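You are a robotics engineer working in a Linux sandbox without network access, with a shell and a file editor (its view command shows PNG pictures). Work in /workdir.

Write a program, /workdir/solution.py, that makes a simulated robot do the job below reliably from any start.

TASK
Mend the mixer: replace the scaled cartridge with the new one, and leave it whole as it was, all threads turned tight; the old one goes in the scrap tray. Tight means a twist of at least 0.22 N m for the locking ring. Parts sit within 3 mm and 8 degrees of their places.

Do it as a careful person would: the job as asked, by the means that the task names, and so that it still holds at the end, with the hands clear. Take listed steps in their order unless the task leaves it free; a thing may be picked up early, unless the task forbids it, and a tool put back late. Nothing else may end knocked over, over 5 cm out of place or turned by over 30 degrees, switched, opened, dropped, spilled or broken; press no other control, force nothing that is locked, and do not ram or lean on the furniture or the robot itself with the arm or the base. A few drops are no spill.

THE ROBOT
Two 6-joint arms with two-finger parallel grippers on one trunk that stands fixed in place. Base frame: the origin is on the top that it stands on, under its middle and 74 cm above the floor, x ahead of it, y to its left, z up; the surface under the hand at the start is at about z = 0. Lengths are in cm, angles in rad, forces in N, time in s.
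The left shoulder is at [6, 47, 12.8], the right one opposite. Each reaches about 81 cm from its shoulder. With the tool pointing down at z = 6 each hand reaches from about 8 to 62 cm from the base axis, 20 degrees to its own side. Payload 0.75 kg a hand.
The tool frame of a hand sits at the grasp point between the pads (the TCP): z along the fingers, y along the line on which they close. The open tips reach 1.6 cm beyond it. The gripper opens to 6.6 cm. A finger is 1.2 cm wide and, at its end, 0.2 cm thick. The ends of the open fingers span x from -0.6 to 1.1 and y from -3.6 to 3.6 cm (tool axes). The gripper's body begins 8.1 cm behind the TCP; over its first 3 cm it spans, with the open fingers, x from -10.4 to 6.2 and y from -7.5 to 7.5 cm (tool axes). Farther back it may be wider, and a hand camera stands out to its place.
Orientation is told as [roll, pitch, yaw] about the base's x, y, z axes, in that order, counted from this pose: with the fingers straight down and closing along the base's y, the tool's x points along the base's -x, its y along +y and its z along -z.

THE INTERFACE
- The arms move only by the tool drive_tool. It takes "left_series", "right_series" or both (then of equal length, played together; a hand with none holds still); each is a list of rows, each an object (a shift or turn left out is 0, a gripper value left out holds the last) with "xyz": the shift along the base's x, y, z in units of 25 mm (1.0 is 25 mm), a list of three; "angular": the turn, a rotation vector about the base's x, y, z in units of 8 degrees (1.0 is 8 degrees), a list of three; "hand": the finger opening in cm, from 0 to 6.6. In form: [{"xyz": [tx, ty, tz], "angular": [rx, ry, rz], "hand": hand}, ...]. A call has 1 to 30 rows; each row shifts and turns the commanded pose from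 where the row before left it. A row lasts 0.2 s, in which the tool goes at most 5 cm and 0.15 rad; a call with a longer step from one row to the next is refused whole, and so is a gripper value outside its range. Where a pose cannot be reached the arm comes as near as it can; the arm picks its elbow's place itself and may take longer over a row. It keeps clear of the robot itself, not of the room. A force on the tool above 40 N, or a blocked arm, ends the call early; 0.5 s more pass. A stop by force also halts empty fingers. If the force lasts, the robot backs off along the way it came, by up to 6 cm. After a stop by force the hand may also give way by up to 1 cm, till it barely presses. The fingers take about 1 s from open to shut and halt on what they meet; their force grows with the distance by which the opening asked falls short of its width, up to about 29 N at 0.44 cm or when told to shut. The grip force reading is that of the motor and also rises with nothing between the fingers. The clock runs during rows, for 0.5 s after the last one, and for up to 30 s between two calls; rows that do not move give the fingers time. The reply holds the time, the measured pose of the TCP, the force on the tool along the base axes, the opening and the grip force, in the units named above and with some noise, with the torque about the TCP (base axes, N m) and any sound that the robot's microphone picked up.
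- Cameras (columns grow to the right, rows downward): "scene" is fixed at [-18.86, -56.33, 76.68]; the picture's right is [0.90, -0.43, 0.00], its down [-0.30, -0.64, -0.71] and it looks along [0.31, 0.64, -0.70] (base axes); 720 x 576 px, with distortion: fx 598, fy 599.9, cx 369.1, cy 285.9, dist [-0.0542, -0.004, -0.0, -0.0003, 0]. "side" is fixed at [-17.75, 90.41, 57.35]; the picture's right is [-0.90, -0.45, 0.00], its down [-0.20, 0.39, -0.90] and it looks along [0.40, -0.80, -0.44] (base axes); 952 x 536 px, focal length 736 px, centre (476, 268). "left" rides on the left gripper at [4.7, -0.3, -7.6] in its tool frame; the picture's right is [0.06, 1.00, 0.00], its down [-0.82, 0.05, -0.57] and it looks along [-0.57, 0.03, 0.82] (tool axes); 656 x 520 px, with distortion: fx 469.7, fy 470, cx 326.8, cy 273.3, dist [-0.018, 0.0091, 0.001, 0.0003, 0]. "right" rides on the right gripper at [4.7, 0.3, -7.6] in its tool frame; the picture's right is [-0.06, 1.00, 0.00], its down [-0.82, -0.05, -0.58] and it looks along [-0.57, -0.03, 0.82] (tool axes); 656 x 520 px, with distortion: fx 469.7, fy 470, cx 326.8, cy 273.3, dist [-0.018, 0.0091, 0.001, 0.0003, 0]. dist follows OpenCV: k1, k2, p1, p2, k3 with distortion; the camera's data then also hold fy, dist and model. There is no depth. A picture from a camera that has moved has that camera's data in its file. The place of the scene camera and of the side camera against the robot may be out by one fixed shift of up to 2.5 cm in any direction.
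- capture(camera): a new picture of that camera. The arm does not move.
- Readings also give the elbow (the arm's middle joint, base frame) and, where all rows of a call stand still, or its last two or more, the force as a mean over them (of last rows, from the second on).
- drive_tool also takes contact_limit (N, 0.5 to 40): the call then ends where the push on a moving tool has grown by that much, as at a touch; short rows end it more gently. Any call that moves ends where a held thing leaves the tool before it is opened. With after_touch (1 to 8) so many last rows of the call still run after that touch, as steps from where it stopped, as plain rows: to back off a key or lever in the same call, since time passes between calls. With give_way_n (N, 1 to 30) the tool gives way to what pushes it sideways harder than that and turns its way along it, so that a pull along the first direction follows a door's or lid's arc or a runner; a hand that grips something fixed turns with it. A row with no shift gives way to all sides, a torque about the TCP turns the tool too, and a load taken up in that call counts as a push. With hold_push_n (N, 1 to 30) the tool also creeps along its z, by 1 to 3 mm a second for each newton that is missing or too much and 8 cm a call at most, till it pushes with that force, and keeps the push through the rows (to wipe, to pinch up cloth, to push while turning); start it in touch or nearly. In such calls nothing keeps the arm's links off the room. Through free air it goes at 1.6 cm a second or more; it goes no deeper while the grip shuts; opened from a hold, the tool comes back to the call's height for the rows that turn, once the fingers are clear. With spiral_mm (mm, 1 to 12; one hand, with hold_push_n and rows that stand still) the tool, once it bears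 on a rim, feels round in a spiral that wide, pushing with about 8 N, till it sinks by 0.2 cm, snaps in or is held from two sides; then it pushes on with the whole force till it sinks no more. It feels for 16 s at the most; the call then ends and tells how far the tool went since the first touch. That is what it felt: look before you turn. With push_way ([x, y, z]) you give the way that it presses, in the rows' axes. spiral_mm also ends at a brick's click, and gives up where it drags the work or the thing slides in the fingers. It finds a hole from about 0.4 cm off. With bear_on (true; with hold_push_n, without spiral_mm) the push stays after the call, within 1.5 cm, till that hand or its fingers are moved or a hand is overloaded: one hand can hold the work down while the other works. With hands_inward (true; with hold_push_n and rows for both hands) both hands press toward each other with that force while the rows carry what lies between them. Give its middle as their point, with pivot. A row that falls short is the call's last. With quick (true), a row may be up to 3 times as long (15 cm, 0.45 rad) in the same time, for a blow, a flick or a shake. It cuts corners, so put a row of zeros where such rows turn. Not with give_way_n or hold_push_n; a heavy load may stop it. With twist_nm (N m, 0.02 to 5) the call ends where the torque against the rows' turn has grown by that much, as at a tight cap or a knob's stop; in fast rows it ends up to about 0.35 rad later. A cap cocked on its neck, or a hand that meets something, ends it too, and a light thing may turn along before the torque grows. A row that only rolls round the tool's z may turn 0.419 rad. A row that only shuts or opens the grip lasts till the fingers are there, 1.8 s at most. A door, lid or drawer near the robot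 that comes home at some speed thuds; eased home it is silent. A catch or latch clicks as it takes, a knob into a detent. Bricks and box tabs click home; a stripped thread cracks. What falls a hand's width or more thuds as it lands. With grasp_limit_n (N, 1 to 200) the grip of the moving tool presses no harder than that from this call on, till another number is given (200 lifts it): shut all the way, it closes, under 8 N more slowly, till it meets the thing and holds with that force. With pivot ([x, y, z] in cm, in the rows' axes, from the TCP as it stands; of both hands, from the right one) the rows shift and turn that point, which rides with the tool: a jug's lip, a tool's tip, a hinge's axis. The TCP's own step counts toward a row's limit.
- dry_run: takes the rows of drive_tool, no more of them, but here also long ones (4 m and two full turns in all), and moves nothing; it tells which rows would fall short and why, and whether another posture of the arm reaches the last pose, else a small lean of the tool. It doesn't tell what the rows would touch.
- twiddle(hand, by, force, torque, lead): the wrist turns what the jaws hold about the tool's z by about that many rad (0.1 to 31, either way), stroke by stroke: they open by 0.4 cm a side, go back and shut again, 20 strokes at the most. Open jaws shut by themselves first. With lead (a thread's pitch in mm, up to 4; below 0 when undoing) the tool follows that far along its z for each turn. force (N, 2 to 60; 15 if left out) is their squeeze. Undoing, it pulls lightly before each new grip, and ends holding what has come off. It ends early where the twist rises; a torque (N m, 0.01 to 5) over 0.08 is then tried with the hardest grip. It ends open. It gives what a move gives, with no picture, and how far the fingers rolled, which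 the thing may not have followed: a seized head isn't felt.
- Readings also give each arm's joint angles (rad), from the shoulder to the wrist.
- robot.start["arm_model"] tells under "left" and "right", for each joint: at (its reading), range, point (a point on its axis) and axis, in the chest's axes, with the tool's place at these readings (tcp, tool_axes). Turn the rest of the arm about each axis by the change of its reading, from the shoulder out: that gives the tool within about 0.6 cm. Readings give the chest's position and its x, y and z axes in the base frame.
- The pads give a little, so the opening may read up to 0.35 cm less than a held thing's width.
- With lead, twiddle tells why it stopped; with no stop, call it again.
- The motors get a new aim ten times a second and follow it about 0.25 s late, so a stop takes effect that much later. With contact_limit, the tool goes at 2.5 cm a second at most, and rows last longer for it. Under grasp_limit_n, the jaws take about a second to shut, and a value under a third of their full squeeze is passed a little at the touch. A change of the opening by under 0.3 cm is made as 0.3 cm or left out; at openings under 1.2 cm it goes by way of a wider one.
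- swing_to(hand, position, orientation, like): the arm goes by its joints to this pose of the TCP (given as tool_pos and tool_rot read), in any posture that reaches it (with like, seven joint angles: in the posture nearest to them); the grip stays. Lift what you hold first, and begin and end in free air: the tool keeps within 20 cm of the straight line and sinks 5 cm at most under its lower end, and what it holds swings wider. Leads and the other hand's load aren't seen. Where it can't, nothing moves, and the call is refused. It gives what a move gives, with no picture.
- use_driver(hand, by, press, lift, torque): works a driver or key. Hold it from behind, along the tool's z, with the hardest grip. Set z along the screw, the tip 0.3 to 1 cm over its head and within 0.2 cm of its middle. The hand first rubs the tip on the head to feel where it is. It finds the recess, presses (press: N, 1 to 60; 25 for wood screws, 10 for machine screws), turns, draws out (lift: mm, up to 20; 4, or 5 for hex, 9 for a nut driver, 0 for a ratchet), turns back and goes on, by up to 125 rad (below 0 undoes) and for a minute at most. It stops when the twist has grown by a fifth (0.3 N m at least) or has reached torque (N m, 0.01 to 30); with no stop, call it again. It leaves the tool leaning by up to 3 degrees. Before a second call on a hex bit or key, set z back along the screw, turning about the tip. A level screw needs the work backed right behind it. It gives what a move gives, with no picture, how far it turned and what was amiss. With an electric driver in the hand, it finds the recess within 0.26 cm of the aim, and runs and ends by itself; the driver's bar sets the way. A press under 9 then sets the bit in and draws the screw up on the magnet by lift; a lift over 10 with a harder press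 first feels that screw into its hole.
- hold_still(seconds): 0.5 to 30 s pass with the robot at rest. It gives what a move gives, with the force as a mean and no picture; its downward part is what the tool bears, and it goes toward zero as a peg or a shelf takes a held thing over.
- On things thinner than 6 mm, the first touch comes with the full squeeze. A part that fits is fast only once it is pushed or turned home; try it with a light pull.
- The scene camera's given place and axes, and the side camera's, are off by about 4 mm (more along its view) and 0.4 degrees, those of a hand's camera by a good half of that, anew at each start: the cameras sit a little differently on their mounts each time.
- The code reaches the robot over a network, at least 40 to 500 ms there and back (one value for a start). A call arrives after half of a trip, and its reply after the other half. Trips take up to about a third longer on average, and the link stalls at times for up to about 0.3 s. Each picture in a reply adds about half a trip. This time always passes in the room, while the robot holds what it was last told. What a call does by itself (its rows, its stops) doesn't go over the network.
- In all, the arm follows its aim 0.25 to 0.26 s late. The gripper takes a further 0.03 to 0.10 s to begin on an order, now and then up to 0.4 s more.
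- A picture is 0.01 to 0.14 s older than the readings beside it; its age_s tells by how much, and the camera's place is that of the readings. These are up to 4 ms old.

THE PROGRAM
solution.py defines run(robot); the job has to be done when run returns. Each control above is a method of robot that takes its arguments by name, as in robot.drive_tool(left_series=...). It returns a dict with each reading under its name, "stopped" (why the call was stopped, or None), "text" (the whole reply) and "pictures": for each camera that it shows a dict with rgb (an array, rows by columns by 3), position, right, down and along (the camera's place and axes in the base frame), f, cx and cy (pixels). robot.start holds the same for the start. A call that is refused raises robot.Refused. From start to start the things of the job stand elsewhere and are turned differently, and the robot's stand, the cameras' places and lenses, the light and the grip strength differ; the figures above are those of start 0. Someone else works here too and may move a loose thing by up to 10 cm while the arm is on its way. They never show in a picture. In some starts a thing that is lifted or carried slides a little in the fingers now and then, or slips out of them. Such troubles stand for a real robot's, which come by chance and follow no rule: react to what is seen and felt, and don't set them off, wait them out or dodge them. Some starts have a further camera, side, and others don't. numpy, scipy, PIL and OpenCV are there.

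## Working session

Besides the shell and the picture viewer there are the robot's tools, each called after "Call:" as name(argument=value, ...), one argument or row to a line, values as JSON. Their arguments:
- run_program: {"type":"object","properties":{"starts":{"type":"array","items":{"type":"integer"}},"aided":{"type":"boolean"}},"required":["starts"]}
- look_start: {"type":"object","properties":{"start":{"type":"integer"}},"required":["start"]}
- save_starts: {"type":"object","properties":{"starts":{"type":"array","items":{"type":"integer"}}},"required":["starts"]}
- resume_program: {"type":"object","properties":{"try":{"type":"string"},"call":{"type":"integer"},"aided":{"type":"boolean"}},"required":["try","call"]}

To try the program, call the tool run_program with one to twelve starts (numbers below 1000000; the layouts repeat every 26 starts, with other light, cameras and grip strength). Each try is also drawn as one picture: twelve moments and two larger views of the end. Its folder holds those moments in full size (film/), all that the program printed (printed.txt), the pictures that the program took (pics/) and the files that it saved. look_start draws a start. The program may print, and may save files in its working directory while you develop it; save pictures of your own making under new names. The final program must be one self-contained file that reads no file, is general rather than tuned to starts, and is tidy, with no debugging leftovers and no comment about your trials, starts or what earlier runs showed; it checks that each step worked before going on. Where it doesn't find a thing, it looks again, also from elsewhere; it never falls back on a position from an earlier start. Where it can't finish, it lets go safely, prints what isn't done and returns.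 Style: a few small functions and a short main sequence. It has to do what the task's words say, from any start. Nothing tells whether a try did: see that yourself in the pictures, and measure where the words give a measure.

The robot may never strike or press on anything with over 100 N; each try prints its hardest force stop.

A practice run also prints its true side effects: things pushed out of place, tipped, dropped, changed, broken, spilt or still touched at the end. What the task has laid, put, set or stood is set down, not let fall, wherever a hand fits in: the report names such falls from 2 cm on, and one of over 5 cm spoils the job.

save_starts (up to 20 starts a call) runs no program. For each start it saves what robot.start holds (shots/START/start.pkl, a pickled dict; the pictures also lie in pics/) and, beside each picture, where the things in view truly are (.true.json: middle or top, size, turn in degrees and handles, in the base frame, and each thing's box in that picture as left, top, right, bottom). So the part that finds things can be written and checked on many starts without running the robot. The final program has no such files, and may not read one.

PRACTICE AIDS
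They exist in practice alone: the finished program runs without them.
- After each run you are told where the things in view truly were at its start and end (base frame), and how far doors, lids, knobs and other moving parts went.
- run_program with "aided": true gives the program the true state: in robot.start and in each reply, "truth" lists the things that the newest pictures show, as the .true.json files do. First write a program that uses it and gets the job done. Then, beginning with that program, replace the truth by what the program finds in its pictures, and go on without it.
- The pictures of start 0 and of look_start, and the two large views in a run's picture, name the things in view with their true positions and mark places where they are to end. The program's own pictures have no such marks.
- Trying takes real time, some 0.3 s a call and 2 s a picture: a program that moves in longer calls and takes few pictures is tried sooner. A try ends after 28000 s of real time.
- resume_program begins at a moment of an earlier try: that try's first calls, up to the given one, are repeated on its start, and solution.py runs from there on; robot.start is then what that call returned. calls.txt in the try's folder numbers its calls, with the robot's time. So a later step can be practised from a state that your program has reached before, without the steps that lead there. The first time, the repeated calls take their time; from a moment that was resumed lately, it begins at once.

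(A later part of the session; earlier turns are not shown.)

```bash
cd /workdir; cat src/d_vision.py src/e_bench.py
```

```text
# ---------------------------------------------------------------- seeing

SEEN = 0.66  # the least share of a part's outline that shows in a true find
CELLS = grid(60, 0.5)


def camera_pose(picture):
    return frame(picture["position"], [picture[axis] for axis in ("right", "down", "along")])


def cell_of(points):
    """The row and the column of CELLS at these points."""
    x, y, _ = np.moveaxis(np.clip(np.rint(2 * (points - CELLS[0, 0])), 0, len(CELLS) - 1).astype(int), -1, 0)
    return y, x


def sample(image, pixels):
    """The image's values at these pixels, zero outside of it."""
    count = pixels.size // 2
    table = np.resize(pixels.astype(np.float32), (count // 256 + 1, 256, 2))
    values = cv2.remap(image, table, None, cv2.INTER_LINEAR).reshape((-1,) + image.shape[2:])
    return values[:count].reshape(pixels.shape[:-1] + image.shape[2:])


class View:
    """A picture from a hand's camera, placed by the calibration of its arm."""

    def __init__(self, arm, picture, q, opening):
        self.arm, self.q, self.opening, self.rgb = arm, q, opening, picture["rgb"]
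        self.focal = np.array([picture["f"], picture.get("fy", picture["f"])])
        self.centre = np.array([picture["cx"], picture["cy"]])
        self.distortion = np.array(picture.get("dist", np.zeros(5)), float)
        self.place()

    def place(self):
        self.tool = self.arm.tool_at(self.q)
        self.camera = self.tool @ self.arm.mount @ pose(self.arm.error[6:9], self.arm.error[9:12])
        self.eye = self.camera[:3, 3]

    def project(self, points):
        local = (points - self.eye) @ self.camera[:3, :3]
        x, y = np.clip(np.moveaxis(local[..., :2] / np.maximum(local[..., 2:], 1e-6), -1, 0), -1.1, 1.1)
        k1, k2, p1, p2, k3 = self.distortion
        r = x * x + y * y
        scale = 1 + r * (k1 + r * (k2 + r * k3)) + 2 * (p1 * y + p2 * x)
        return np.stack([x * scale + p2 * r, y * scale + p1 * r], -1) * self.focal + self.centre

    def at_height(self, pixels, z):
        flat = cv2.undistortPoints(((pixels - self.centre) / self.focal)[:, None], np.eye(3), self.distortion)
        rays = np.c_[flat[:, 0], np.ones(len(flat))] @ self.camera[:3, :3].T
        return self.eye + rays * (z - self.eye[2]) / rays[:, 2:]

    def colours(self, blur=1.0):
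        return cv2.GaussianBlur(self.rgb.astype(np.float32), (0, 0), blur)

    def tint(self, colour):
        """How strongly each pixel leans to this colour."""
        image = self.colours()
        return image @ np.float32(colour) / (image.sum(2) + 30)

    def shows(self, points):
        """Whether these points are in the picture, and behind neither the fingers nor the mixer."""
        pixels = self.project(points)
        column, row = np.moveaxis(pixels - self.centre, -1, 0)
        between_fingers = (row < -125) | (abs(column) < 21 * self.opening - 10 + 0.35 * np.maximum(0, row + 60))
        shown = between_fingers & ((pixels > 2) & (pixels < np.array(self.rgb.shape[1::-1]) - 3)).all(-1)
        low = shown & (points[..., 2] < 9)
        shown[low] = ~hidden_by_mixer(self, points[low])
        return shown & ((norm(points[..., :2], axis=-1) > 1.6) | (points[..., 2] > OLD.mouth))

    def edges(self, blur):
        """For each pixel a vector as long as its edge is strong, at twice the angle of that edge."""
        image = cv2.GaussianBlur(np.sqrt(self.rgb.astype(np.float32)), (0, 0), blur)
        gx, gy = (cv2.Sobel(image, -1, *order) * blur for order in ((1, 0), (0, 1)))
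        power = (gx * gx + gy * gy).sum(2, keepdims=True)
        return np.dstack([(gy * gy - gx * gx).sum(2), -2 * (gx * gy).sum(2)]) / (power + 1) ** 0.75


def score_of(find):
    return find[1]


def match(view, edges, shape, T, moves, gap=0.2):
    """For each of these small moves from T: how strong the edges along the outline are, and what share of it they support."""
    points, ways = shape.outline(apply(inv(T), view.eye), gap)
    pixels = view.project(apply(T, points))
    spacing = gap * view.focal[0] / norm(T[:3, 3] - view.eye)
    weights = 1 / np.exp(-(cdist(pixels, pixels) / (0.6 * spacing)) ** 2).sum(1)  # bits that coincide count once
    shown = weights * view.shows(apply(T, points))
    weights = shown / max(shown.sum(), 0.6 * weights.sum())
    run = view.project(apply(T, points + 0.02 * ways)) - pixels
    angle = 2 * np.arctan2(run[:, 1], run[:, 0])
    turns = Rotation.from_rotvec(moves[:, 3:]).as_matrix().transpose(0, 2, 1)
    moved = apply(T, (points - shape.middle) @ turns + shape.middle + moves[:, None, :3])
    strength = (sample(edges, view.project(moved)) * np.c_[np.cos(angle), np.sin(angle)]).sum(2)
    return strength @ weights, np.clip(strength / 1.3, 0, 1) @ weights


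def refine(view, shape, T, shift=0.2, rise=0.2, tilt=0.02, turn=0.06):
    """The pose near T, by about so much, in which the shape fits the picture best, and the share of it that shows."""
    spread = np.array([shift, shift, rise, tilt, tilt, turn if len(shape.boxes) else 0])
    if abs(T[2, 2]) < 0.5:
        spread = np.array([rise, shift, shift, turn, tilt, 5 * spread[5]])
    random, mean, scatter = np.random.default_rng(0), np.zeros(6), np.eye(6)
    for blur, rounds in ((3, 3), (2, 3), (1.2, 6)):
        edges = view.edges(blur)
        for _ in range(rounds):
            tries = random.multivariate_normal(mean, scatter, 400)
            scores, shares = match(view, edges, shape, shape.moved(T, mean * spread), (tries - mean) * spread)
            best = tries[np.argsort(scores - 0.01 * (tries ** 2).sum(1))[-40:]]
            mean, scatter = best.mean(0), 1.3 * np.cov(best.T)
    return shape.moved(T, mean * spread), shares[scores.argmax()]


def resting_poses(part, by_block):
    """The ways in which a part may stand, lie or, by the block, be propped up; a round one keeps its yaw."""
    shape, yaws = part.shape, np.arange(0, 360, 12)
    if shape is LEVER:
        ways = list(product((0, 180), (0, -40, 30) if by_block else (0,), yaws))
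    else:
        ways = [(0, 90, yaw) for yaw in yaws] + [(0, 0, yaw) for yaw in yaws[:8 if shape is CARTRIDGE else 1:2]]
        ways += [(0, 180, 0)] * (shape in (DOME, NUT))
    turns = Rotation.from_euler("xyz", ways, degrees=True).as_rotvec()
    return [shape.resting(upright(ORIGIN, yaw_of(part.pose)) @ pose(turn=turn)) for turn in turns]


def on_table(view, part, places):
    """The likeliest poses of a part that rests on one of these places."""
    shape, edges = part.shape, view.edges(3)
    signs = norm(edges, axis=2) > 0.8 if part.colour is None else view.tint(part.colour) > 1
    middles = places + shape.middle
    apart = sample(distance_transform_edt(~signs).astype(np.float32), view.project(middles))
    likely = view.shows(middles) & (apart < 500 / norm(middles - view.eye, axis=1))
    places, found = places[likely], []
    patches = np.round(places[:, :2] / 5) @ [1, 1000]
    for group in (places[patches == patch] for patch in np.unique(patches)):
        for rest in resting_poses(part, by_block=norm(group[0]) < 14):
            T = pose(group.mean(0)) @ rest
            scores = np.multiply(*match(view, edges, shape, T, np.c_[(group - group.mean(0)) @ T[:3, :3], 0 * group], 0.4))
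            found.append((pose(group[scores.argmax()]) @ rest, scores.max()))
    return [T for T, _ in sorted(found, key=score_of)[-6:]]


def colour_fits(view, part, T):
    """Whether the part's own colour shows in this pose, and not that of the limiter, the brass socket or the tray."""
    body = [circle(0.85 * part.shape.radius_at(z), z, 12) for z in part.shape.height * np.array([0.3, 0.45, 0.6])]
    pixels = view.project(apply(T, body))
    own = part.colour is None or (sample(view.tint(part.colour), pixels) > 1).mean() > 0.15
    foreign = [(sample(view.tint(colour), pixels) > 1.5).mean() for colour in (RED, BRASS) if colour is not part.colour]
    return own and max(foreign) < 0.3


def locate(bench, view, part, near, reach):
    """The pose of a part that rests within reach of a place, and the share of its outline that shows."""
    fits = []
    for T in on_table(view, part, bench.places_for(part, near, reach)):
        propped = 0.1 < abs(T[2, 2]) < 0.95
        fits.append(refine(view, part.shape, T, *(0.3, 0.5, 0.15, 0.12) if propped else (0.2, 0.1, 0.005, 0.12)))
    if norm(near[:2]) < 3:
        fits.append(refine(view, part.shape, pose(UP * part.seat), 0.12, 0.3))
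        if score_of(fits[-1]) < SEEN:
            heights = np.arange(part.seat + 0.5, max(part.mouth, 17 * (part.shape is not CARTRIDGE)) + 0.6)
            perched = [refine(view, part.shape, pose(UP * z), 0.3, 0.5, 0.15, 0.3) for z in heights]
            fits += [(T, 0.9 * share) for T, share in perched]
    fits = [(T, share) for T, share in fits if colour_fits(view, part, T) and not 6 < T[2, 3] < part.seat - 0.4]
    axis = part.pose[:2, 2]  # of a lying part, whose ends may look alike
    return max(fits, key=lambda fit: fit[1] + 0.04 * fit[0][:2, 2] @ axis, default=(part.pose, 0))


def lug_pose(view, T):
    """The cartridge's pose, known but for quarter turns, if its lug shows in outline."""
    for quarter in range(4):
        guess = turned(T, quarter * QUARTER)
        eye, tip = apply(inv(guess), view.eye), np.array([(-1.46, y, z) for y in np.linspace(-0.3, 0.3, 7) for z in (1.7, 2)])
        root = tip + [0.16, 0, 0]
        clear = ~BARREL.hides(root, eye) & ~BARREL.hides(root, 2 * root - eye)
        if (clear & (sample(view.tint(BLUE), view.project(apply(guess, tip))) > 1.2)).sum() > 2:
            return guess
    return None


def hidden_by_mixer(view, points):
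    x, y, z = (points[..., None, :] + (view.eye - points)[..., None, :] * np.linspace(0, 1, 60)[:, None]).T
    arms = (x < 0) & (x > -11.5) & (abs(y) < 1.9) & (abs(z - 12.7) > 2.7) & (z > 5)
    return ((z < 18) & (arms | (np.hypot(x, y) < 2.9))).any(0).T


def tray_depth(view):
    """How far each cell lies inside the scrap tray, as far as that shows."""
    yellow = sample(view.tint(YELLOW), view.project(CELLS + UP * 1.6)) > 1
    regions, count = label(binary_opening(yellow & (norm(CELLS, axis=2) > 9), np.ones((2, 2))))
    depths = [np.zeros(regions.shape)]
    for region in (np.uint8(regions == number) for number in range(1, count + 1)):
        if region.sum() > 100:
            depths.append(distance_transform_edt(cv2.fillConvexPoly(region, cv2.convexHull(cv2.findNonZero(region)), 1), 0.5))
    return max(depths, key=np.max)


def find_dots(view, z):
    """The pixels of the handle's red and blue dot, if these show at about this height."""
    red, green, blue = np.moveaxis(view.colours(), 2, 0)
    total = red + green + blue + 30
    blobs = []
    for mask in ((red - np.maximum(green, blue)) / total > 0.17, (blue - red) / total > 0.1):
        _, _, stats, centres = cv2.connectedComponentsWithStats(mask.astype(np.uint8))
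        blobs.append(list(zip(centres[1:], stats[1:, 4])))
    for hot, hot_area in blobs[0]:
        for cold, cold_area in blobs[1]:
            pair = np.array([hot, cold])
            sized = all(0.05 < area / norm(hot - cold) ** 2 < 0.6 for area in (hot_area, cold_area))
            if sized and 0.55 < norm(np.subtract(*view.at_height(pair, z))) < 1.05:
                return pair
    return None


def handle_pose(view, dots, z):
    hot, cold = view.at_height(dots, z)
    return upright((hot + cold) / 2, np.arctan2(cold[0] - hot[0], hot[1] - cold[1])) @ pose(-DOTS.mean(0))


def block_edges(view, reach):
    """Points on the wooden block's outline, the pixels where that edge shows, and its normals there."""
    (a, b, height), along = BLOCK, np.linspace(-0.85, 0.85, 24)[:, None]
    sides = np.array([[a, 0, 0], [-a, 0, 0], [0, b, 0], [0, -b, 0]])
    points = np.vstack([side + along * sides[2 * (side[0] != 0)] + UP * height * (side @ (view.eye - side) < 0)
                        for side in sides])
    outward = np.repeat(0.1 * np.sign(sides), len(along), 0)
    pixels = view.project(points)
    normals = (view.project(points + np.cross(UP, outward)) - pixels)[:, ::-1] * [1, -1]
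    normals *= np.sign(np.sum(normals * (view.project(points + outward) - pixels), 1, keepdims=True))
    normals /= norm(normals, axis=1, keepdims=True) + 1e-9
    colours = view.colours(0.8)
    hue = 400 * colours @ np.float32([0.7, 0.3, -1]) / (colours.sum(2) + 30)  # blind to shade, but coarse
    wood, offsets = hue if reach > 3 else colours @ np.float32([1, 0.3, -1.1]), np.arange(-reach, reach + 0.1, 0.25)
    lines = pixels[:, None] + normals[:, None] * offsets[:, None]
    drop = sample(wood, lines - normals[:, None]) - sample(wood, lines + normals[:, None])
    best = drop.argmax(1)
    pixels = pixels + normals * offsets[best, None]
    lit = sample(colours.mean(2), pixels[:, None] + normals[:, None] * np.arange(-6, 7, 3)[:, None]).min(1) > 35
    good = (drop.max(1) > 8) & (abs(offsets[best]) < reach) & lit & ~hidden_by_mixer(view, points)
    return points[good], pixels[good], normals[good]


def calibrate(arm, views):
    """Fits the errors of the arm and its camera, and the place of the base, to views of the whole mixer."""
    spread = np.r_[[0.035] * 6, [0.2] * 3, [0.005] * 3, 3, 3, 0.1]
    first, points = arm.error.copy(), DOTS + UP * HANDLE.seat
    dots = [find_dots(view, points[0, 2]) for view in views]

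    def misfit(error, edges):
        arm.error = error
        errors = [(error - first) / spread]
        for view, pair, edge in zip(views, dots, edges):
            view.place()
            if pair is not None:
                errors.append(1.5 * (view.project(points) - pair).ravel())
            if edge:
                errors.append(0.5 * np.sum((view.project(edge[0]) - edge[1]) * edge[2], 1))
        return np.concatenate(errors)

    for reach in (0, 30, 15, 6, 3):
        edges = [reach and block_edges(view, reach) for view in views]
        fit = least_squares(misfit, arm.error, args=(edges,), loss="soft_l1", f_scale=1.5, x_scale=spread, max_nfev=15)
        errors = misfit(fit.x, edges)
    if len(errors) < 120 or np.median(abs(errors)) > 0.7:
        raise Failure(f"the {arm.side} camera does not see the mixer well enough to work by")
# ---------------------------------------------------------------- the bench

HAND = np.vstack([lattice((-2, 2), (-7.5, 7.5), (-10.5, -8.1)), lattice((2, 6.2), (-2, 2), (-12, -7.5)),
                  lattice((-10.4, -2), (-2, 2), (-13, -11)), lattice((-3.5, 3.5), (-3.5, 3.5), (-WRIST, -13))])


def gripper(opening):
    """Points in the hand's body and on its fingers, in the tool's frame."""
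    edge = np.linspace((0.6, opening / 2 + 0.3, 1.6), (2.8, opening / 2 + 2.7, -5), 7)
    return np.vstack([HAND, *(edge * (x, y, 1) for x, y in product((-1, 1), repeat=2))])


def table_colours(view):
    """The logarithm of the colour that each cell shows, or nan where the view does not get there."""
    return np.where(view.shows(CELLS)[..., None], np.log(sample(view.colours(1.5), view.project(CELLS)) + 5), np.nan)


def map_table(views, base):
    """Which cells are bare, and how high the fixed things stand, from views all round the mixer."""
    colours = np.ma.masked_invalid([table_colours(view) for view in views])
    light = colours.mean(-1, keepdims=True)
    features = np.ma.concatenate([(colours - light) / 0.04, light / 0.55], -1)
    x, y, _ = np.moveaxis(CELLS, -1, 0)
    ahead, aside, _ = np.moveaxis(apply(inv(base), CELLS), -1, 0)
    usual = np.ma.median(np.ma.median(features, 0)[(np.hypot(x, y) < 28) & (ahead > 0)], 0)
    plain = (abs(features - usual).max(-1) < 1).mean(0)
    bare = binary_opening((plain >= 0.5).filled(False), np.ones((5, 5)))
    yellow = ((colours[..., 0] - colours[..., 2]).mean(0) > 0.7).filled(False)
    block, pole = (abs(x) < BLOCK[0]) & (abs(y) < BLOCK[1]), np.hypot(ahead, aside)
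    strange = (plain < 0.5).filled(False) & (distance_transform_edt(~block & ~yellow) > 4) & (pole > 8) & (ahead > 1)
    mast = (abs(aside) < 2.5) & (ahead < 1.5), 15 - 3.5 * ahead  # the robot's own, which leans back
    things = [mast, (binary_opening(strange, np.ones((8, 8))), 27),
              (np.hypot(x, y) < 2.3, 17), ((x < 0) & (x > -11.5) & (abs(y) < 1.5), 10), (pole < 4.7, 9),
              (block, BLOCK[2]), (~bare, 1)]
    return bare, np.select(*zip(*things), -1)


def park(arm):
    side = np.sign(arm.points[0, 1])
    arm.travel(arm.base @ tool_pose((16, 29 * side, 30), -side * 1.6))


class Bench:
    """The two arms, of which one works while the other is parked, and what stands on the table."""

    def __init__(self, robot):
        self.left, self.right = Arm(robot, "left"), Arm(robot, "right")
        self.arm = self.left
        self.bare = self.height = self.tray = None

    def call(self, arm):
        if arm is not self.arm:
            park(self.arm)
            self.arm = arm
        return arm

    def arm_for(self, at, first):
        """The arm that works best at a place; the one named first, if it can."""
        if norm(at[:2]) < 8:
            return self.left
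        return first if first.covers(at) else max(self.left, self.right, key=lambda arm: arm.ceiling(at))

    def owner(self, part):
        """The arm that brings a part to its place."""
        return self.arm_for(self.tray_middle, self.left) if part is OLD else self.left

    @property
    def tray_middle(self):
        return CELLS[self.tray > self.tray.max() - 0.4].mean(0)

    def places_for(self, part, near, reach):
        """Where a part may rest, within reach of a place: on the table, the block or the empty socket."""
        places = (near * [1, 1, 0] + grid(reach, 0.25)).reshape(-1, 3)
        outside = (abs(places) - BLOCK)[:, :2].max(1)
        apart = cdist(places, [other.middle * [1, 1, 0] for other in PARTS if other is not part]).min(1)
        places[:, 2] = np.select([norm(places, axis=1) < 2.3, outside < 0], [OLD.mouth, BLOCK[2]])
        return places[(abs(outside) > 0.9) & (apart > 2) & (self.height[cell_of(places)] < 20)]

    def room(self, poses, points, mover=None):
        """The clearance of these points, in each of these poses, from everything but the part that is being moved."""
        height = np.maximum(self.height, np.where(self.tray > 0, 2.8, -1))
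        for part in PARTS:
            if part is not mover:
                top = apply(part.pose, part.shape.outline(apply(inv(part.pose), part.middle + 40 * UP))[0])
                np.maximum.at(height, cell_of(top), top[:, 2])
        field = distance_transform_edt(np.arange(36) > height[..., None], sampling=(0.5, 0.5, 1))
        x, y, z = np.moveaxis((np.array([apply(T, points) for T in poses]) - CELLS[0, 0]) * [2, 2, 1], -1, 0)
        return -np.log(np.exp(-3 * map_coordinates(field, [y, x, z], order=1, mode="nearest")).sum(-1)) / 3

    def free_spot(self, part, rest, path):
        """Where a part can rest like this, with room for these tool poses: near the mixer, and in its owner's reach."""
        arm = self.arm
        cells = CELLS[::3, ::3][distance_transform_edt(self.bare, 0.5)[::3, ::3] > 4]
        cells = [cell for cell in cells if arm.covers(cell) and self.owner(part).covers(cell) and norm(cell) < 32]
        spots = np.array([upright(cell, yaw) for cell in cells for yaw in np.radians(np.arange(0, 360, 45))])
        if cells:
            bulk = [apply(T, gripper(OPEN)) for T in path] + [apply(rest, part.shape.outline(40 * UP, 1)[0])]
            outward = spots[:, :3, 3] - arm.shoulder
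            merit = np.minimum(self.room(spots, np.vstack(bulk), part), 2.5) - 0.04 * abs(norm(outward, axis=1) - 38)
            merit += 0.1 * spots[:, 0, 0] - 0.03 * norm(spots[:, :3, 3], axis=1) + 0.04 * np.minimum(spots[:, 0, 3] + 4, 0)
            for other in PARTS:
                merit -= 0.2 * np.maximum(0, 8 - norm(spots[:, :3, 3] - other.middle, axis=1)) * (other is not part)
            for spot in spots[np.argsort(-merit)]:
                if all(arm.reaches(spot @ T) for T in path):
                    return spot
        raise Trouble(f"there is no free place for the {part.name}")


def lookout(arm, yaw, z):
    """A pose from which the hand's camera sees the whole mixer, or None."""
    for back in range(6, 26, 2):
        pitch = np.clip(np.arctan2(back + 4.7, z - 1.4) - 0.62, 0, 0.4)
        T = upright(UP * z, yaw) @ tool_pose((-back, 0, 0), 0, -pitch)
        if arm.stretch(T) < REACH - 1:
            return T if arm.reaches(T) else None
    return None


def views_from(arm, poses):
    views = []
    for T in poses:
        if T is not None:
            arm.move(T)
            views.append(arm.look())
    return views


def find_mixer(arm):
    """Ties the arm to the mixer's frame, roughly, by the dots on the handle."""
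    z = HANDLE.seat + DOTS[0, 2]
    for at, yaw in (((16, 22, 32), -90), ((16, 14, 30), -90), ((8, 16, 32), -45), ((22, 18, 32), -130), ((16, 30, 32), -90)):
        view, = views_from(arm, [tool_pose(at, np.radians(yaw))])
        dots = find_dots(view, z)
        if dots is not None:
            base = inv(handle_pose(view, dots, z))
            arm.error[12:] = base[0, 3], base[1, 3], yaw_of(base)
            return view
    raise Failure("the mixer is nowhere to be seen")


def survey(bench):
    """Calibrates both arms on the mixer, maps the table, and finds the new cartridge and the tray."""
    left, right = bench.left, bench.right
    right.swing((20, -30, 34), 0)
    left.swing((20, 30, 34), 0)
    views = [find_mixer(left)]
    rounds = ((-225, 28), (-180, 22), (-135, 28), (-90, 21), (-45, 27), (0, 22), (45, 25), (90, 22))
    views += views_from(left, [lookout(left, np.radians(yaw), z) for yaw, z in rounds])
    calibrate(left, views + views_from(left, [tool_pose(21 * UP, np.radians(yaw)) for yaw in (70, -20, -110, -200)]))
    views += views_from(left, [tool_pose((-3, 8, 30), np.radians(yaw)) for yaw in (-200, -150, -40, 20, 80)])
    bench.bare, bench.height = map_table(views, left.base)
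    bench.call(right).error[12:] = left.error[12:]
    rounds = ((-35, 26), (-15, 19), (0, 28), (25, 19), (50, 26), (10, 22))
    others = views_from(right, [lookout(right, bearing(-right.shoulder) + np.radians(yaw), z) for yaw, z in rounds])
    calibrate(right, others)
    bench.call(left)
    views += others + [right.look()]
    for part in PARTS:
        part.pose = pose(UP * part.seat)
    NEW.pose, _ = max((locate(bench, view, NEW, np.array([0, -8, 0]), 32) for view in views), key=score_of)
    bench.tray = max(map(tray_depth, views), key=np.max)
```

```bash
cd /workdir; cat src/f_handling.py src/g_mixer.py; cat dev/inject.py dev/hook.py dev/build.sh
```

```text
# ---------------------------------------------------------------- finding, taking and setting down

PAD = 0.8  # from the TCP to where the pads bear on a part


def stations(bench, arm, at, turns, offsets):
    """Tool poses with room for the hand: turned so far from the arm's own bearing, so far short of a place, and about so high."""
    poses = [upright(at * [1, 1, 0], bearing(at - arm.shoulder) + turn) @ tool_pose((-back, 0, z))
             for (back, z), turn in product(offsets, turns)]
    for T in poses:
        T[2, 3] = min(max(T[2, 3], 21 * (norm(T[:2, 3]) < 13)), arm.ceiling(T[:3, 3]) - 0.5)
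    return [T for T, room in zip(poses, bench.room(poses, gripper(OPEN), arm.load))
            if room > 0.3 and T[2, 3] > 8 and apply(inv(arm.base), T[:3, 3])[0] > -3 and arm.reaches(T)]


def look_from(bench, arm, T):
    bench.call(arm).travel(T, None if arm.load else OPEN)
    return arm.look()


def look_at(bench, arm, at, turns, offsets=((2, 15), (6, 15), (6, 22), (12, 25))):
    """A view from the first of these stations that shows a place best; None if the hand gets to none."""
    poses, around = stations(bench, arm, at, turns, offsets), at + np.vstack([circle(2.3, z, 8) for z in (-1.5, 1.5)])
    return look_from(bench, arm, max(poses, key=lambda T: arm.preview(T).shows(around).sum())) if poses else None


def look_closely(bench, part, at):
    """The pose of a part about a place, the share of it that shows, and the view; from a second side if the first fails."""
    finds = [(part.pose, 0, None)]
    for turns in ((0, 0.8, -0.8), (1.6, -1.6, 2.4, -2.4)):
        view = look_at(bench, bench.arm_for(at, bench.owner(part)), at, turns)
        finds += [(*locate(bench, view, part, at, 3), view)] if view else []
        if score_of(finds[-1]) > SEEN:
            break
    return max(finds, key=score_of)


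def look_round(bench, part, centre):
    """Places where views from all round a centre seem to show a part."""
    arm = bench.arm_for(centre, bench.arm)
    views = [look_from(bench, arm, T) for T in stations(bench, arm, centre, np.linspace(-2.6, 2.6, 6), [(0, 25)])]
    places = [UP * OLD.mouth] if norm(centre[:2]) < 9 else []
    for T, share in [locate(bench, view, part, centre * [1, 1, 0], 25) for view in views]:
        place = apply(T, part.shape.middle)
        places += [place] if share > 0.5 and all(norm(place - other) > 1.5 for other in places) else []
    return places


def search(bench, part):
    """Finds a part at its last place or, if it has gone, ever farther round that; returns the close view that shows it."""
    def merit(find):
        return score_of(find) - 0.15 * sum(norm(apply(find[0], part.shape.middle) - miss) < 2.5 for miss in part.misses)

    last = part.middle
    best, enough = look_closely(bench, part, last), 0.9 if part.fallen else SEEN
    for centre in [last, *last + circle(20, 0, 6)]:
        if merit(best) < enough:
            finds = [look_closely(bench, part, place) for place in look_round(bench, part, centre)]
            best, enough = max([best, *finds], key=merit), SEEN + 0.09
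    if score_of(best) < SEEN:
        raise Failure(f"the {part.name} is nowhere to be seen")
    (part.pose, _, view), part.fallen = best, False
    bench.call(view.arm)
    return view


def find_tray(bench):
    """Looks for the tray at its last place, then round that, till its whole width shows."""
    for offset, turn in product([ORIGIN, *circle(15, 0, 6)], (0, 1.6, -1.6, 2.7)):
        at = bench.tray_middle + offset
        view = look_at(bench, bench.arm_for(at, bench.left), at, [turn], [(6, 25), (2, 25)])
        if view and tray_depth(view).max() > 2.5:
            bench.tray = tray_depth(view)
            if bench.tray.max() > 4.8:
                return
    raise Failure("the scrap tray is nowhere to be seen")


def find_lug(bench):
    """Looks down on the new cartridge from one side after another, till its lug shows."""
    turns = wrapped(yaw_of(NEW.pose) + np.arange(4) * QUARTER - bearing(NEW.middle - bench.arm.shoulder))
    for turn in sorted(turns, key=abs):
        view = look_at(bench, bench.arm, NEW.middle, turn + np.array([0, 0.3, -0.3]), [(1, 14.5), (4, 14.5), (4, 22)])
        found, share = locate(bench, view, NEW, NEW.middle, 2) if view else (None, 0)
        lug = lug_pose(view, found) if share > SEEN else None
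        if lug is not None:
            NEW.pose = lug
            return
    raise Trouble("the new cartridge's lug does not show")


def grasp_pose(part, turn, lean=0.0):
    """The tool's pose round a part, turned against it and leaning, with the tips clear of what it rests on."""
    heading = bearing(part.pose[:3, 2 * part.lying])
    T = tool_pose(apply(part.pose, UP * (part.grip - PAD)), heading + turn, lean) @ pose(-PAD * UP)
    floor = (part.pose - part.shape.resting(part.pose))[2, 3]
    return raised(T, max(0, floor + 1.85 - T[2, 3]))


def rest_of(part, held):
    """By how many quarter turns a held part is off upright when it is set down, and the tool's lean for that."""
    angle = np.arctan2(-held[0, 2], -held[2, 2])
    step = 2 if part is HANDLE and held[2, 0] > -0.66 else 1  # the handle only rolls over on the tip of its lever
    ways = [(abs(quarters), quarters * QUARTER - angle) for quarters in range(-2, 3, step)]
    return min(ways, key=lambda way: (max(abs(way[1]), 0.95), way[0]))


def grasp_cost(bench, part, T, turn, lean):
    """Least for a grasp from which the part can be fitted, more the farther that leaves it from standing upright."""
    held = inv(T) @ part.pose
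    quarters, last_lean = rest_of(part, held)
    on_lever = part is HANDLE and abs(held[1, 0]) > 0.75
    if abs(held[1, 2]) > 0.22 or on_lever or abs(last_lean) > 1 or not bench.arm.reaches(T):
        return np.inf
    fits = held[2, 2] < -0.98 and bench.left.reaches(tool_pose(UP * (part.seat + part.grip), turn))
    return 1.3 * (not fits) + (part is not OLD) * quarters + 0.3 * abs(lean) + 0.3 * abs(last_lean) + 0.1 * abs(turn)


def best_grasp(bench, part):
    """The turn and lean of the best grasp that has room; chance has a say once one has failed."""
    grasps = np.radians(list(product(range(-180, 180, 15), [0] if part.mounted else [0, 25, -25, 45, -45])))
    poses = [grasp_pose(part, *grasp) for grasp in grasps]
    merit = np.random.default_rng(len(part.misses)).uniform(0, 0.6, len(grasps)) * (len(part.misses) > 1)
    if not part.mounted:
        merit += np.minimum(bench.room(poses, gripper(part.width + 2), part), 1.2)
        merit[bench.room(poses, np.vstack([HAND, HAND - 4 * UP]), part) < 0] = -np.inf
    merit -= [grasp_cost(bench, part, T, *grasp) for T, grasp in zip(poses, grasps)]
    if merit.max() == -np.inf:
        raise Trouble(f"the {bench.arm.side} hand does not get at the {part.name}")
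    return grasps[merit.argmax()]


def close_on(arm, part):
    """Grips the part; goes a little higher if the fingers have caught what is under it, lower if nothing."""
    for _ in range(3):
        arm.relieve()
        arm.grip(0)
        if abs(arm.opening - part.width) < 0.35:
            arm.load, arm.held, part.misses = part, inv(arm.tool) @ part.pose, ()
            return
        goal = raised(arm.tool, 0.25 * np.sign(arm.opening - part.width))
        arm.grip(part.width + 2)
        arm.move(raised(goal, 1.5))
        arm.descend(goal, 0.5)
    raise Trouble(f"the fingers missed the {part.name}")


def let_go(arm):
    arm.relieve()
    part, arm.load = arm.load, None
    part.pose = arm.tool @ arm.held
    arm.grip(part.width + 2)
    arm.move(arm.tool @ pose(-4 * UP))


def reach_for(bench, part):
    """Brings the fingers round a part, following it by sight, and grips it."""
    arm = bench.arm
    part.misses += (part.middle,)
    if part is NEW and part.standing and not part.mounted and arm is bench.left:
        find_lug(bench)
    grasp = best_grasp(bench, part)
    arm.travel(grasp_pose(part, *grasp) @ pose(-4 * UP), part.width + 2)
    for back in (1.5, 0):
        found, share = refine(arm.look(), part.shape, part.pose, shift=0.3, rise=0.1, tilt=0.005)
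        if share < SEEN - 0.2:
            raise Trouble(f"the {part.name} is no longer there")
        part.pose = found
        goal = grasp_pose(part, *grasp) @ pose(-back * UP)
        if not arm.descend(goal, 0.7) and (arm.tool - goal)[2, 3] > 0.9:
            arm.move(raised(arm.tool, 4))
            raise Trouble(f"the hand met something on its way to the {part.name}")
    arm.settle(goal)
    close_on(arm, part)


def way_down(arm):
    """Tool poses that bring the load to rest over the origin, as nearly upright as may be."""
    quarters, lean = rest_of(arm.load, arm.held)
    if arm.load is HANDLE and quarters == 1:  # the lever's tip stays on the table, and the hub rolls over in the fingers
        arc = [(np.sign(lean) * (8 * np.cos(angle) - 2 * angle - 7.2), 8 * np.sin(angle) + 0.3, np.sign(lean) * (angle - 0.25))
               for angle in np.linspace(1.3, 0.25, 6)]
        return [tool_pose((x, 0, z), 0, lean) for x, z, lean in arc]
    return [raised(arm.load.shape.resting(tool_pose(ORIGIN, 0, lean) @ arm.held) @ inv(arm.held), 1)]


def set_down(arm, path):
    """Follows these tool poses, lowers the load till it is borne, and lets go."""
    arm.travel(raised(path[0], 4))
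    arm.descend(path[0], 1.5)
    for T in path[1:]:
        arm.move(T)
    arm.lower(7)
    if not -3.5 < (arm.tool - path[-1])[2, 3] < 1.5:
        raise Trouble(f"the {arm.load.name} did not come to stand")
    let_go(arm)


def set_aside(bench):
    """Stands whatever the hand holds on a free spot."""
    arm, part = bench.arm, bench.arm.load
    if part:
        path = way_down(arm)
        rest = replace(part, pose=path[-1] @ arm.held)
        next_grasp = grasp_pose(rest, 0, QUARTER / 2) if rest.lying and part is not HANDLE else tool_pose(path[-1][:3, 3])
        set_down(arm, bench.free_spot(part, rest.pose, [*path, next_grasp]) @ path)


def bin_it(bench):
    """Sets the held cartridge down in the middle of the tray, if that is still there."""
    arm, middle = bench.arm, bench.tray_middle
    view = look_at(bench, arm, middle + 1.5 * UP, (0, 0.8, -0.8, 1.6, -1.6), [(1, 17)])
    if not view or tray_depth(view)[cell_of(middle)] < 2:
        raise Trouble("the scrap tray is no longer there")
    spots = [upright(middle + 0.4 * UP, yaw_of(arm.tool) + turn) @ way_down(arm)[0] for turn in (0, QUARTER, -QUARTER)]
    set_down(arm, [max(spots, key=arm.reaches)])
    OLD.fitted = True
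# ---------------------------------------------------------------- work on the mixer

def roll(arm, angle, **options):
    """Rolls the wrist to this angle, following the thread."""
    lead = PITCH * (angle - arm.q[5]) / (2 * np.pi) if arm.load is RING else 0
    aim = arm.aim + arm.joints_for(raised(arm.tool, lead)) - arm.q
    arm.drive(np.r_[aim[:5], angle], **options)


def regrip(arm, angle):
    """Lets go of the ring, rolls the wrist to this angle and grips the ring again."""
    RING.pose, arm.load = pose(UP * (arm.tool @ arm.held)[2, 3]), None
    arm.grip(5.4)
    roll(arm, angle)
    arm.settle(grasp_pose(RING, yaw_of(arm.tool)))
    close_on(arm, RING)


def unscrew(arm):
    for _ in range(9):
        regrip(arm, -ROLL_RANGE)
        roll(arm, ROLL_RANGE)
        z, aim = arm.tool[2, 3], arm.aim
        for _ in range(5):
            arm.push(UP * 0.3)
            if arm.tool[2, 3] > z + 0.5:
                return
            if arm.force[2] < -12:
                break
        arm.drive(aim)
    let_go(arm)
    raise Trouble("the locking ring does not come off its thread")


def tighten(arm, running):
    """Turns on by a degree at a time; tells whether the twist got well over the least asked."""
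    peak = arm.twist
    for _ in range(10):
        if peak < running + 0.33:
            arm.drive(arm.aim - [0, 0, 0, 0, 0, 0.02])
            peak = max(peak, arm.twist)
    arm.drive(np.r_[arm.aim[:5], arm.q[5]])
    return peak > running + 0.27


def screw_down(arm):
    """Turns the ring down, stroke by stroke, till it is tight."""
    running = None  # the twist that reads while the ring turns freely
    for _ in range(9):
        regrip(arm, ROLL_RANGE)
        arm.push(-0.15 * UP)
        for angle in np.linspace(ROLL_RANGE - 0.3, 0.1 - ROLL_RANGE, 4):
            roll(arm, angle, twist_nm=0.25)
            running = running or arm.twist
            if (arm.stopped or arm.twist > running + 0.1) and tighten(arm, running):
                return True
    return False


def lift(arm, height):
    """Draws the held part straight up."""
    start = arm.tool
    for rise in np.arange(0.6, height + 1):
        arm.move(raised(start, rise))
        if arm.force[2] < -25:
            arm.move(start)
            let_go(arm)
            raise Trouble("what the hand holds does not come off")


def clear_of_mixer(part):
    """The height of a part's foot at which it is free of the mixer."""
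    return 1 + (part.mouth if part.shape is CARTRIDGE else OLD.seat + 6.6)


def take(bench, part):
    """Takes a part from the mixer or from the table."""
    arm, part.fitted = bench.arm, False
    reach_for(bench, part)
    if not part.mounted:
        return arm.move(arm.tool @ pose(-4 * UP))
    if part is RING:
        unscrew(arm)
    return lift(arm, clear_of_mixer(part) - part.pose[2, 3])


def check_hold(arm):
    """Measures where the part now is in the fingers; one that has tipped there has to be taken anew."""
    part = arm.load
    found, share = refine(arm.look(), part.shape, arm.tool @ arm.held, rise=0.3, tilt=0.03)
    if share < SEEN - 0.2 or found[2, 2] < np.cos(0.12):
        raise Trouble(f"the {part.name} is askew in the fingers")
    level = arm.tool @ arm.held
    level = turned(level, wrapped(yaw_of(found) - yaw_of(level)))
    arm.held = inv(arm.tool) @ pose(apply(found, part.shape.middle) - apply(level, part.shape.middle)) @ level


def goes_home(arm, goal):
    """Lowers the held part; a keyed one that hangs is turned a little to and fro, a clipped one is pressed till it snaps."""
    part, straight = arm.load, arm.aim[5]
    arm.lower(9)
    for angle in straight + np.radians([-4, 4, -8, 8]):
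        if len(part.shape.boxes) and (arm.tool - goal)[2, 3] > 0.25 and "snap" not in arm.sounds:
            roll(arm, angle)
            arm.lower(9)
    if (arm.tool - goal)[2, 3] > {NEW: 0.25, RING: 0.9}.get(part, 0.5):
        return False
    if part in (HANDLE, SHROUD):
        if "snap" not in arm.sounds:
            roll(arm, straight)
            arm.lower(28)
        return "snap" in arm.sounds
    return True


def put_on(arm, part):
    """Lines the held part up over its seat and lowers it there; where it catches, lifts it and tries a hair to one side."""
    seat = pose(UP * part.seat)
    arm.travel(raised(seat @ inv(arm.held), clear_of_mixer(part) + 0.3 - part.seat))
    for count in range(6):
        check_hold(arm)
        goal = pose(0.07 * np.sqrt(count) * np.array([np.cos(2.4 * count), np.sin(2.4 * count), 0])) @ seat @ inv(arm.held)
        mouth = raised(goal, part.mouth - part.seat + 0.3)
        if arm.descend(mouth, 0.6):
            arm.settle(mouth)
            if goes_home(arm, goal):
                arm.relieve()
                part.fitted = part is not RING or screw_down(arm)
                return let_go(arm)
        lift(arm, max(1, (mouth - arm.tool)[2, 3] + 1))
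    raise Trouble(f"the {part.name} does not go home")


# ---------------------------------------------------------------- the job

def remove(bench, part):
    search(bench, part)
    if not part.mounted:
        return True
    return take(bench, part)


def scrap(bench, part):
    find_tray(bench)
    search(bench, part)
    if part.fitted and bench.tray[cell_of(part.middle)] > 1 and part.middle[2] < 4.5:
        return True
    take(bench, part)
    return bench.arm is bench.owner(part) and bin_it(bench)


def refit(bench, part):
    search(bench, part)
    if part.fitted and norm(part.pose[:3, 3] - UP * part.seat) < 0.35:
        return True
    take(bench, part)
    return bench.arm is bench.left and bench.arm.held[2, 2] < -0.99 and put_on(bench.arm, part)


def insist(step, bench, part):
    """Repeats a step, each time from what is then seen, till it reports its part in place."""
    for _ in range(12):
        try:
            set_aside(bench)
            for other in PARTS:
                if other.fallen:
                    search(bench, other)
            if step(bench, part):
                return
        except Trouble as trouble:
            print(f"Once more, as {trouble}.")
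    raise Failure(f"the {part.name} does not get to its place")


def withdraw(bench):
    for action in (set_aside, lambda bench: bench.arm.load and let_go(bench.arm), lambda bench: park(bench.arm)):
        try:
            action(bench)
        except (Trouble, bench.arm.robot.Refused) as trouble:
            print(f"On withdrawing, {trouble}.")


def run(robot):
    steps = [(remove, HANDLE), (remove, SHROUD), (remove, LIMITER), (remove, RING), (scrap, OLD),
             (refit, NEW), (refit, RING), (refit, LIMITER), (refit, SHROUD), (refit, HANDLE)]
    bench = Bench(robot)
    try:
        survey(bench)
        while steps:
            step, part = steps[0]
            insist(step, bench, part)
            del steps[0]
        print("The mixer is mended.")
    except (Failure, Trouble, robot.Refused) as failure:
        print(f"Stopped, as {failure}. Not done:", ", ".join(f"{step.__name__} the {part.name}" for step, part in steps))
    withdraw(bench)
"""practice only: lets parts fall at chosen moments"""
import sys, numpy as np, hook, sol
class Dropper:
    def __init__(s,robot,plan,seed):
        s.r=robot; s.plan=list(plan); s.rng=np.random.default_rng(seed); s.count={}; s.start=robot.start; s.Refused=robot.Refused
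    def __getattr__(s,k): return getattr(s.r,k)
    def drive_tool(s,**k):
        side='left' if 'left_series' in k else 'right'; key=side+'_series'; arm=hook.STATE.get(side); rows=k[key]
        names=[]; f=sys._getframe(1)
        while f: names.append(f.f_code.co_name); f=f.f_back
        if arm and arm.load:
            for p in s.plan:
                part,where,n=p
                if part in arm.load.name and all(w in names for w in where.split('+')):
                    s.count[p]=s.count.get(p,0)+1
                    if s.count[p]>=n:
                        s.plan.remove(p); i=s.rng.integers(len(rows)); rows=[dict(r) for r in rows[:i+3]]; rows[i]['hand']=arm.load.width+0.8
                        print('DROP',p,'row',i,'of',len(k[key]))
                        s.r.drive_tool(**{key:rows}); r=s.r.drive_tool(**{key:[{'hand':0}]})
                        try: r=s.r.swing_to(hand=side,position=r[side+'_tool_pos'],orientation=r[side+'_tool_rot'])
                        except s.Refused: pass
                        r['stopped']='stopped in row 1 (practice drop): the held thing left the tool'; return r
        return s.r.drive_tool(**k)
def go(robot,count=2,salt=0,parts=('handle','shroud','limiter','locking','scaled','new')):
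    seed=int(abs(sum(robot.start['left_tool_pos'])+sum(robot.start['right_tool_pos']))*100)+salt
    rng=np.random.default_rng(seed); plan=[]
    for part in rng.choice(parts,count,replace=count>len(parts)):
        options=[('take+lift',rng.integers(2,4)),('set_down+travel',1),('set_down+travel',1),('put_on+travel',1),('put_on+travel',1),('put_on+descend',rng.integers(1,4))]
        options=options[:3] if part=='scaled' else options[3:] if part=='new' else options
        w,n=options[rng.integers(len(options))]; plan.append((str(part),w,int(n)))
    hook.go(Dropper(robot,plan,seed),lambda r:(print('NOTE plan',plan),sol.run(r)))
def cycle(robot,names,rounds,salt=0):
    """takes the named parts off and puts them on again, dropping the last one in every round"""
    seed=int(abs(sum(robot.start['left_tool_pos'])+sum(robot.start['right_tool_pos']))*100)+salt
    rng=np.random.default_rng(seed); d=Dropper(robot,[],seed)
    def f(r):
        b=sol.Bench(r); sol.survey(b); ps=[getattr(sol,n) for n in names]
        for p in ps[:-1]: sol.insist(sol.remove,b,p)
        p=ps[-1]
        try:
            for i in range(rounds):
                sol.set_aside(b)
                d.count={}; d.plan=[(hook.KEY[p.name],*[('set_down+travel',1),('set_down+travel',1),('put_on+travel',1),('take+lift',3)][rng.integers(4)])]
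                sol.insist(sol.remove,b,p); sol.insist(sol.refit,b,p); print('NOTE round',i,'done')
        except sol.Failure as e: print('Stopped',e)
        sol.withdraw(b)
    hook.go(d,f)
"""dev logging around sol.py"""
import sys,pickle,time,traceback,inspect,numpy as np,cv2
import sol
from sol import *
np.set_printoptions(precision=2,suppress=True,linewidth=200)
VIEWS=[];CALLS=[];STATE={};FITS=[];LAST={}
KEY={'handle':'handle','shroud':'shroud','heat limiter':'limiter','locking ring':'locking','scaled cartridge':'scaled','new cartridge':'new'}
def where():
    f=sys._getframe(2); names=[]
    while f:
        if f.f_code.co_filename.endswith(('sol.py','solution.py')) and f.f_code.co_name not in('run','drive','read','look','<genexpr>','<module>','<listcomp>','<lambda>','insist'): names.append(f.f_code.co_name)
        f=f.f_back
    return '>'.join(names[::-1])
def true_pose(o):
    n=o['name']; M=STATE['M']
    return pose(np.array(o['centre'])-M,UP*np.radians(o['yaw']+90))@pose([3 if 'handle' in n else .15 if 'cartridge' in n else 0,0,-o['size'][2]/2])
def short(o):
    T=true_pose(o); return f"{o['name'].split()[-1] if 'cartr' not in o['name'] else o['name'][:3]} {T[:3,3]} yaw={wrapped(yaw_of(T))*57.3:.0f} tilt={o.get('tilt')}"
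def note(truth):
    if not truth: return
    STATE['truth']=truth
    if 'M' not in STATE:
        o=[o for o in truth if 'shroud' in o['name']]
        if not o: return
        STATE['M']=np.array(o[0]['centre'])*[1,1,0]
    out=[]
    for o in truth:
        if any(k in o['name'] for k in list(KEY.values())+['tray']):
            s=short(o)
            if LAST.get(o['name'])!=s: out.append(s)
            LAST[o['name']]=s
    return ' | '.join(out)
def install(robot,verbose=True):
    sys.stdout=open('out.txt','w',buffering=1); STATE['t0']=time.time()
    print(note(robot.start.get('truth')))
    read,look=Arm.read,Arm.look
    def read2(self,r):
        load=self.load
        try: read(self,r)
        finally:
          if hasattr(self,'aim'):
            STATE['n']=STATE.get('n',0)+1; STATE[self.side]=self
            T=self.tool; w=where(); tr=note(r.get('truth'))
            CALLS.append(dict(n=STATE['n'],side=self.side,t=r['t'],q=self.q,aim=self.aim,F=self.force,T=np.array(r[self.side+'_torque']),w=self.opening,where=w,stopped=r['stopped'],tool=T,truth=r.get('truth'),load=load and load.name,held=self.held))
            extra={k:str(v)[:300] for k,v in r.items() if k in('stopped','heard') and v}; odd=[l for l in r['text'].split('\n') if any(x in l for x in('short','reach','clear','could'))]; extra.update({'odd':odd} if odd else {})
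            foot=f" foot={(T@self.held)[:3,3]}" if load else ''
            if verbose: print(f"#{STATE['n']} {self.side[0]} {r['t']:.0f} {w} p={T[:3,3]} tilt={np.degrees(T[:2,2]).round(1)} yaw={np.degrees(yaw_of(T)):.0f} F={self.force} Tz={self.twist} w={self.opening}{foot}",extra or '',('T: '+tr) if tr else '')
    def look2(self):
        cap=self.robot.capture; got={}
        class P:
            def capture(_,**k): got.update(cap(**k)); return got
        robot=self.robot; self.robot=P()
        try: v=look(self)
        finally: self.robot=robot
        STATE['n']=STATE.get('n',0)+1
        v.tag=where(); v.truth=got.get('truth'); v.opening=self.opening; v.n=STATE['n']; v.i=len(VIEWS); VIEWS.append(v); tr=note(v.truth)
        if verbose: print(f"#{STATE['n']} VIEW {len(VIEWS)-1} {v.tag}",('T: '+tr) if tr else '')
        return v
    Arm.read,Arm.look=read2,look2
    Arm.__getstate__=lambda s:{k:v for k,v in s.__dict__.items() if k not in('robot','reply','load')}
    def wrap(name):
        f=getattr(sol,name)
        def g(*a,**k):
            STATE['depth']=STATE.get('depth',0)+1
            try: r=f(*a,**k)
            finally: STATE['depth']-=1
            if not STATE['depth']:
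                if name in('refine','locate'):
                    a=a[1:] if name=="locate" else a; shape=a[1].shape if name=="locate" else a[1]; T=r[0]
                    FITS.append(dict(view=a[0].i,shape=shape,T=T,score=r[1],kind=name,prior=a[2] if name=='refine' else a[1].pose,part=a[1].name if name=='locate' else None))
                    print(f'   {name} {a[1].name[-7:] if name=="locate" else ""} v{a[0].i} {T[:3,3]} yaw={np.degrees(yaw_of(T)):.1f} tilt={np.degrees(T[:2,2]).round(1)} up={T[2,2]:.1f} score={r[1]:.2f}')
                elif name=='lug_pose': print('   lug',None if r is None else np.degrees(yaw_of(r)))
                elif name=='calibrate': print('   calibrate',r,np.degrees(a[0].error[:6]),a[0].error[6:])
                else: print('  ',name,r)
            return r
        setattr(sol,name,g)
    for n in('refine','locate','lug_pose','calibrate','best_grasp'): wrap(n)
    init=Bench.__init__
    def init2(self,*a): init(self,*a); STATE['bench']=self
    Bench.__init__=init2
def dump(**k):
    for v in VIEWS: v.rgb=None if 0 else v.rgb
    pickle.dump(dict(views=VIEWS,calls=CALLS,fits=FITS,L=STATE.get('left'),R=STATE.get('right'),bench=STATE.get('bench'),M=STATE.get('M'),parts=[(p.pose,None) for p in PARTS],**k),open('log.pkl','wb'))
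    print('END real',round(time.time()-STATE['t0']),'calls',STATE.get('n'))
def go(robot,f):
    install(robot)
    try: f(robot)
    except BaseException: traceback.print_exc(file=sys.stdout)
    finally: dump(start=robot.start.get('truth'))
#!/bin/bash
# joins src/*.py into dev/sol.py
cd /workdir; python3 - <<'P'
import glob
open('dev/sol.py','w').write('\n\n'.join(open(f).read() for f in sorted(glob.glob('src/*.py'))))
P
```

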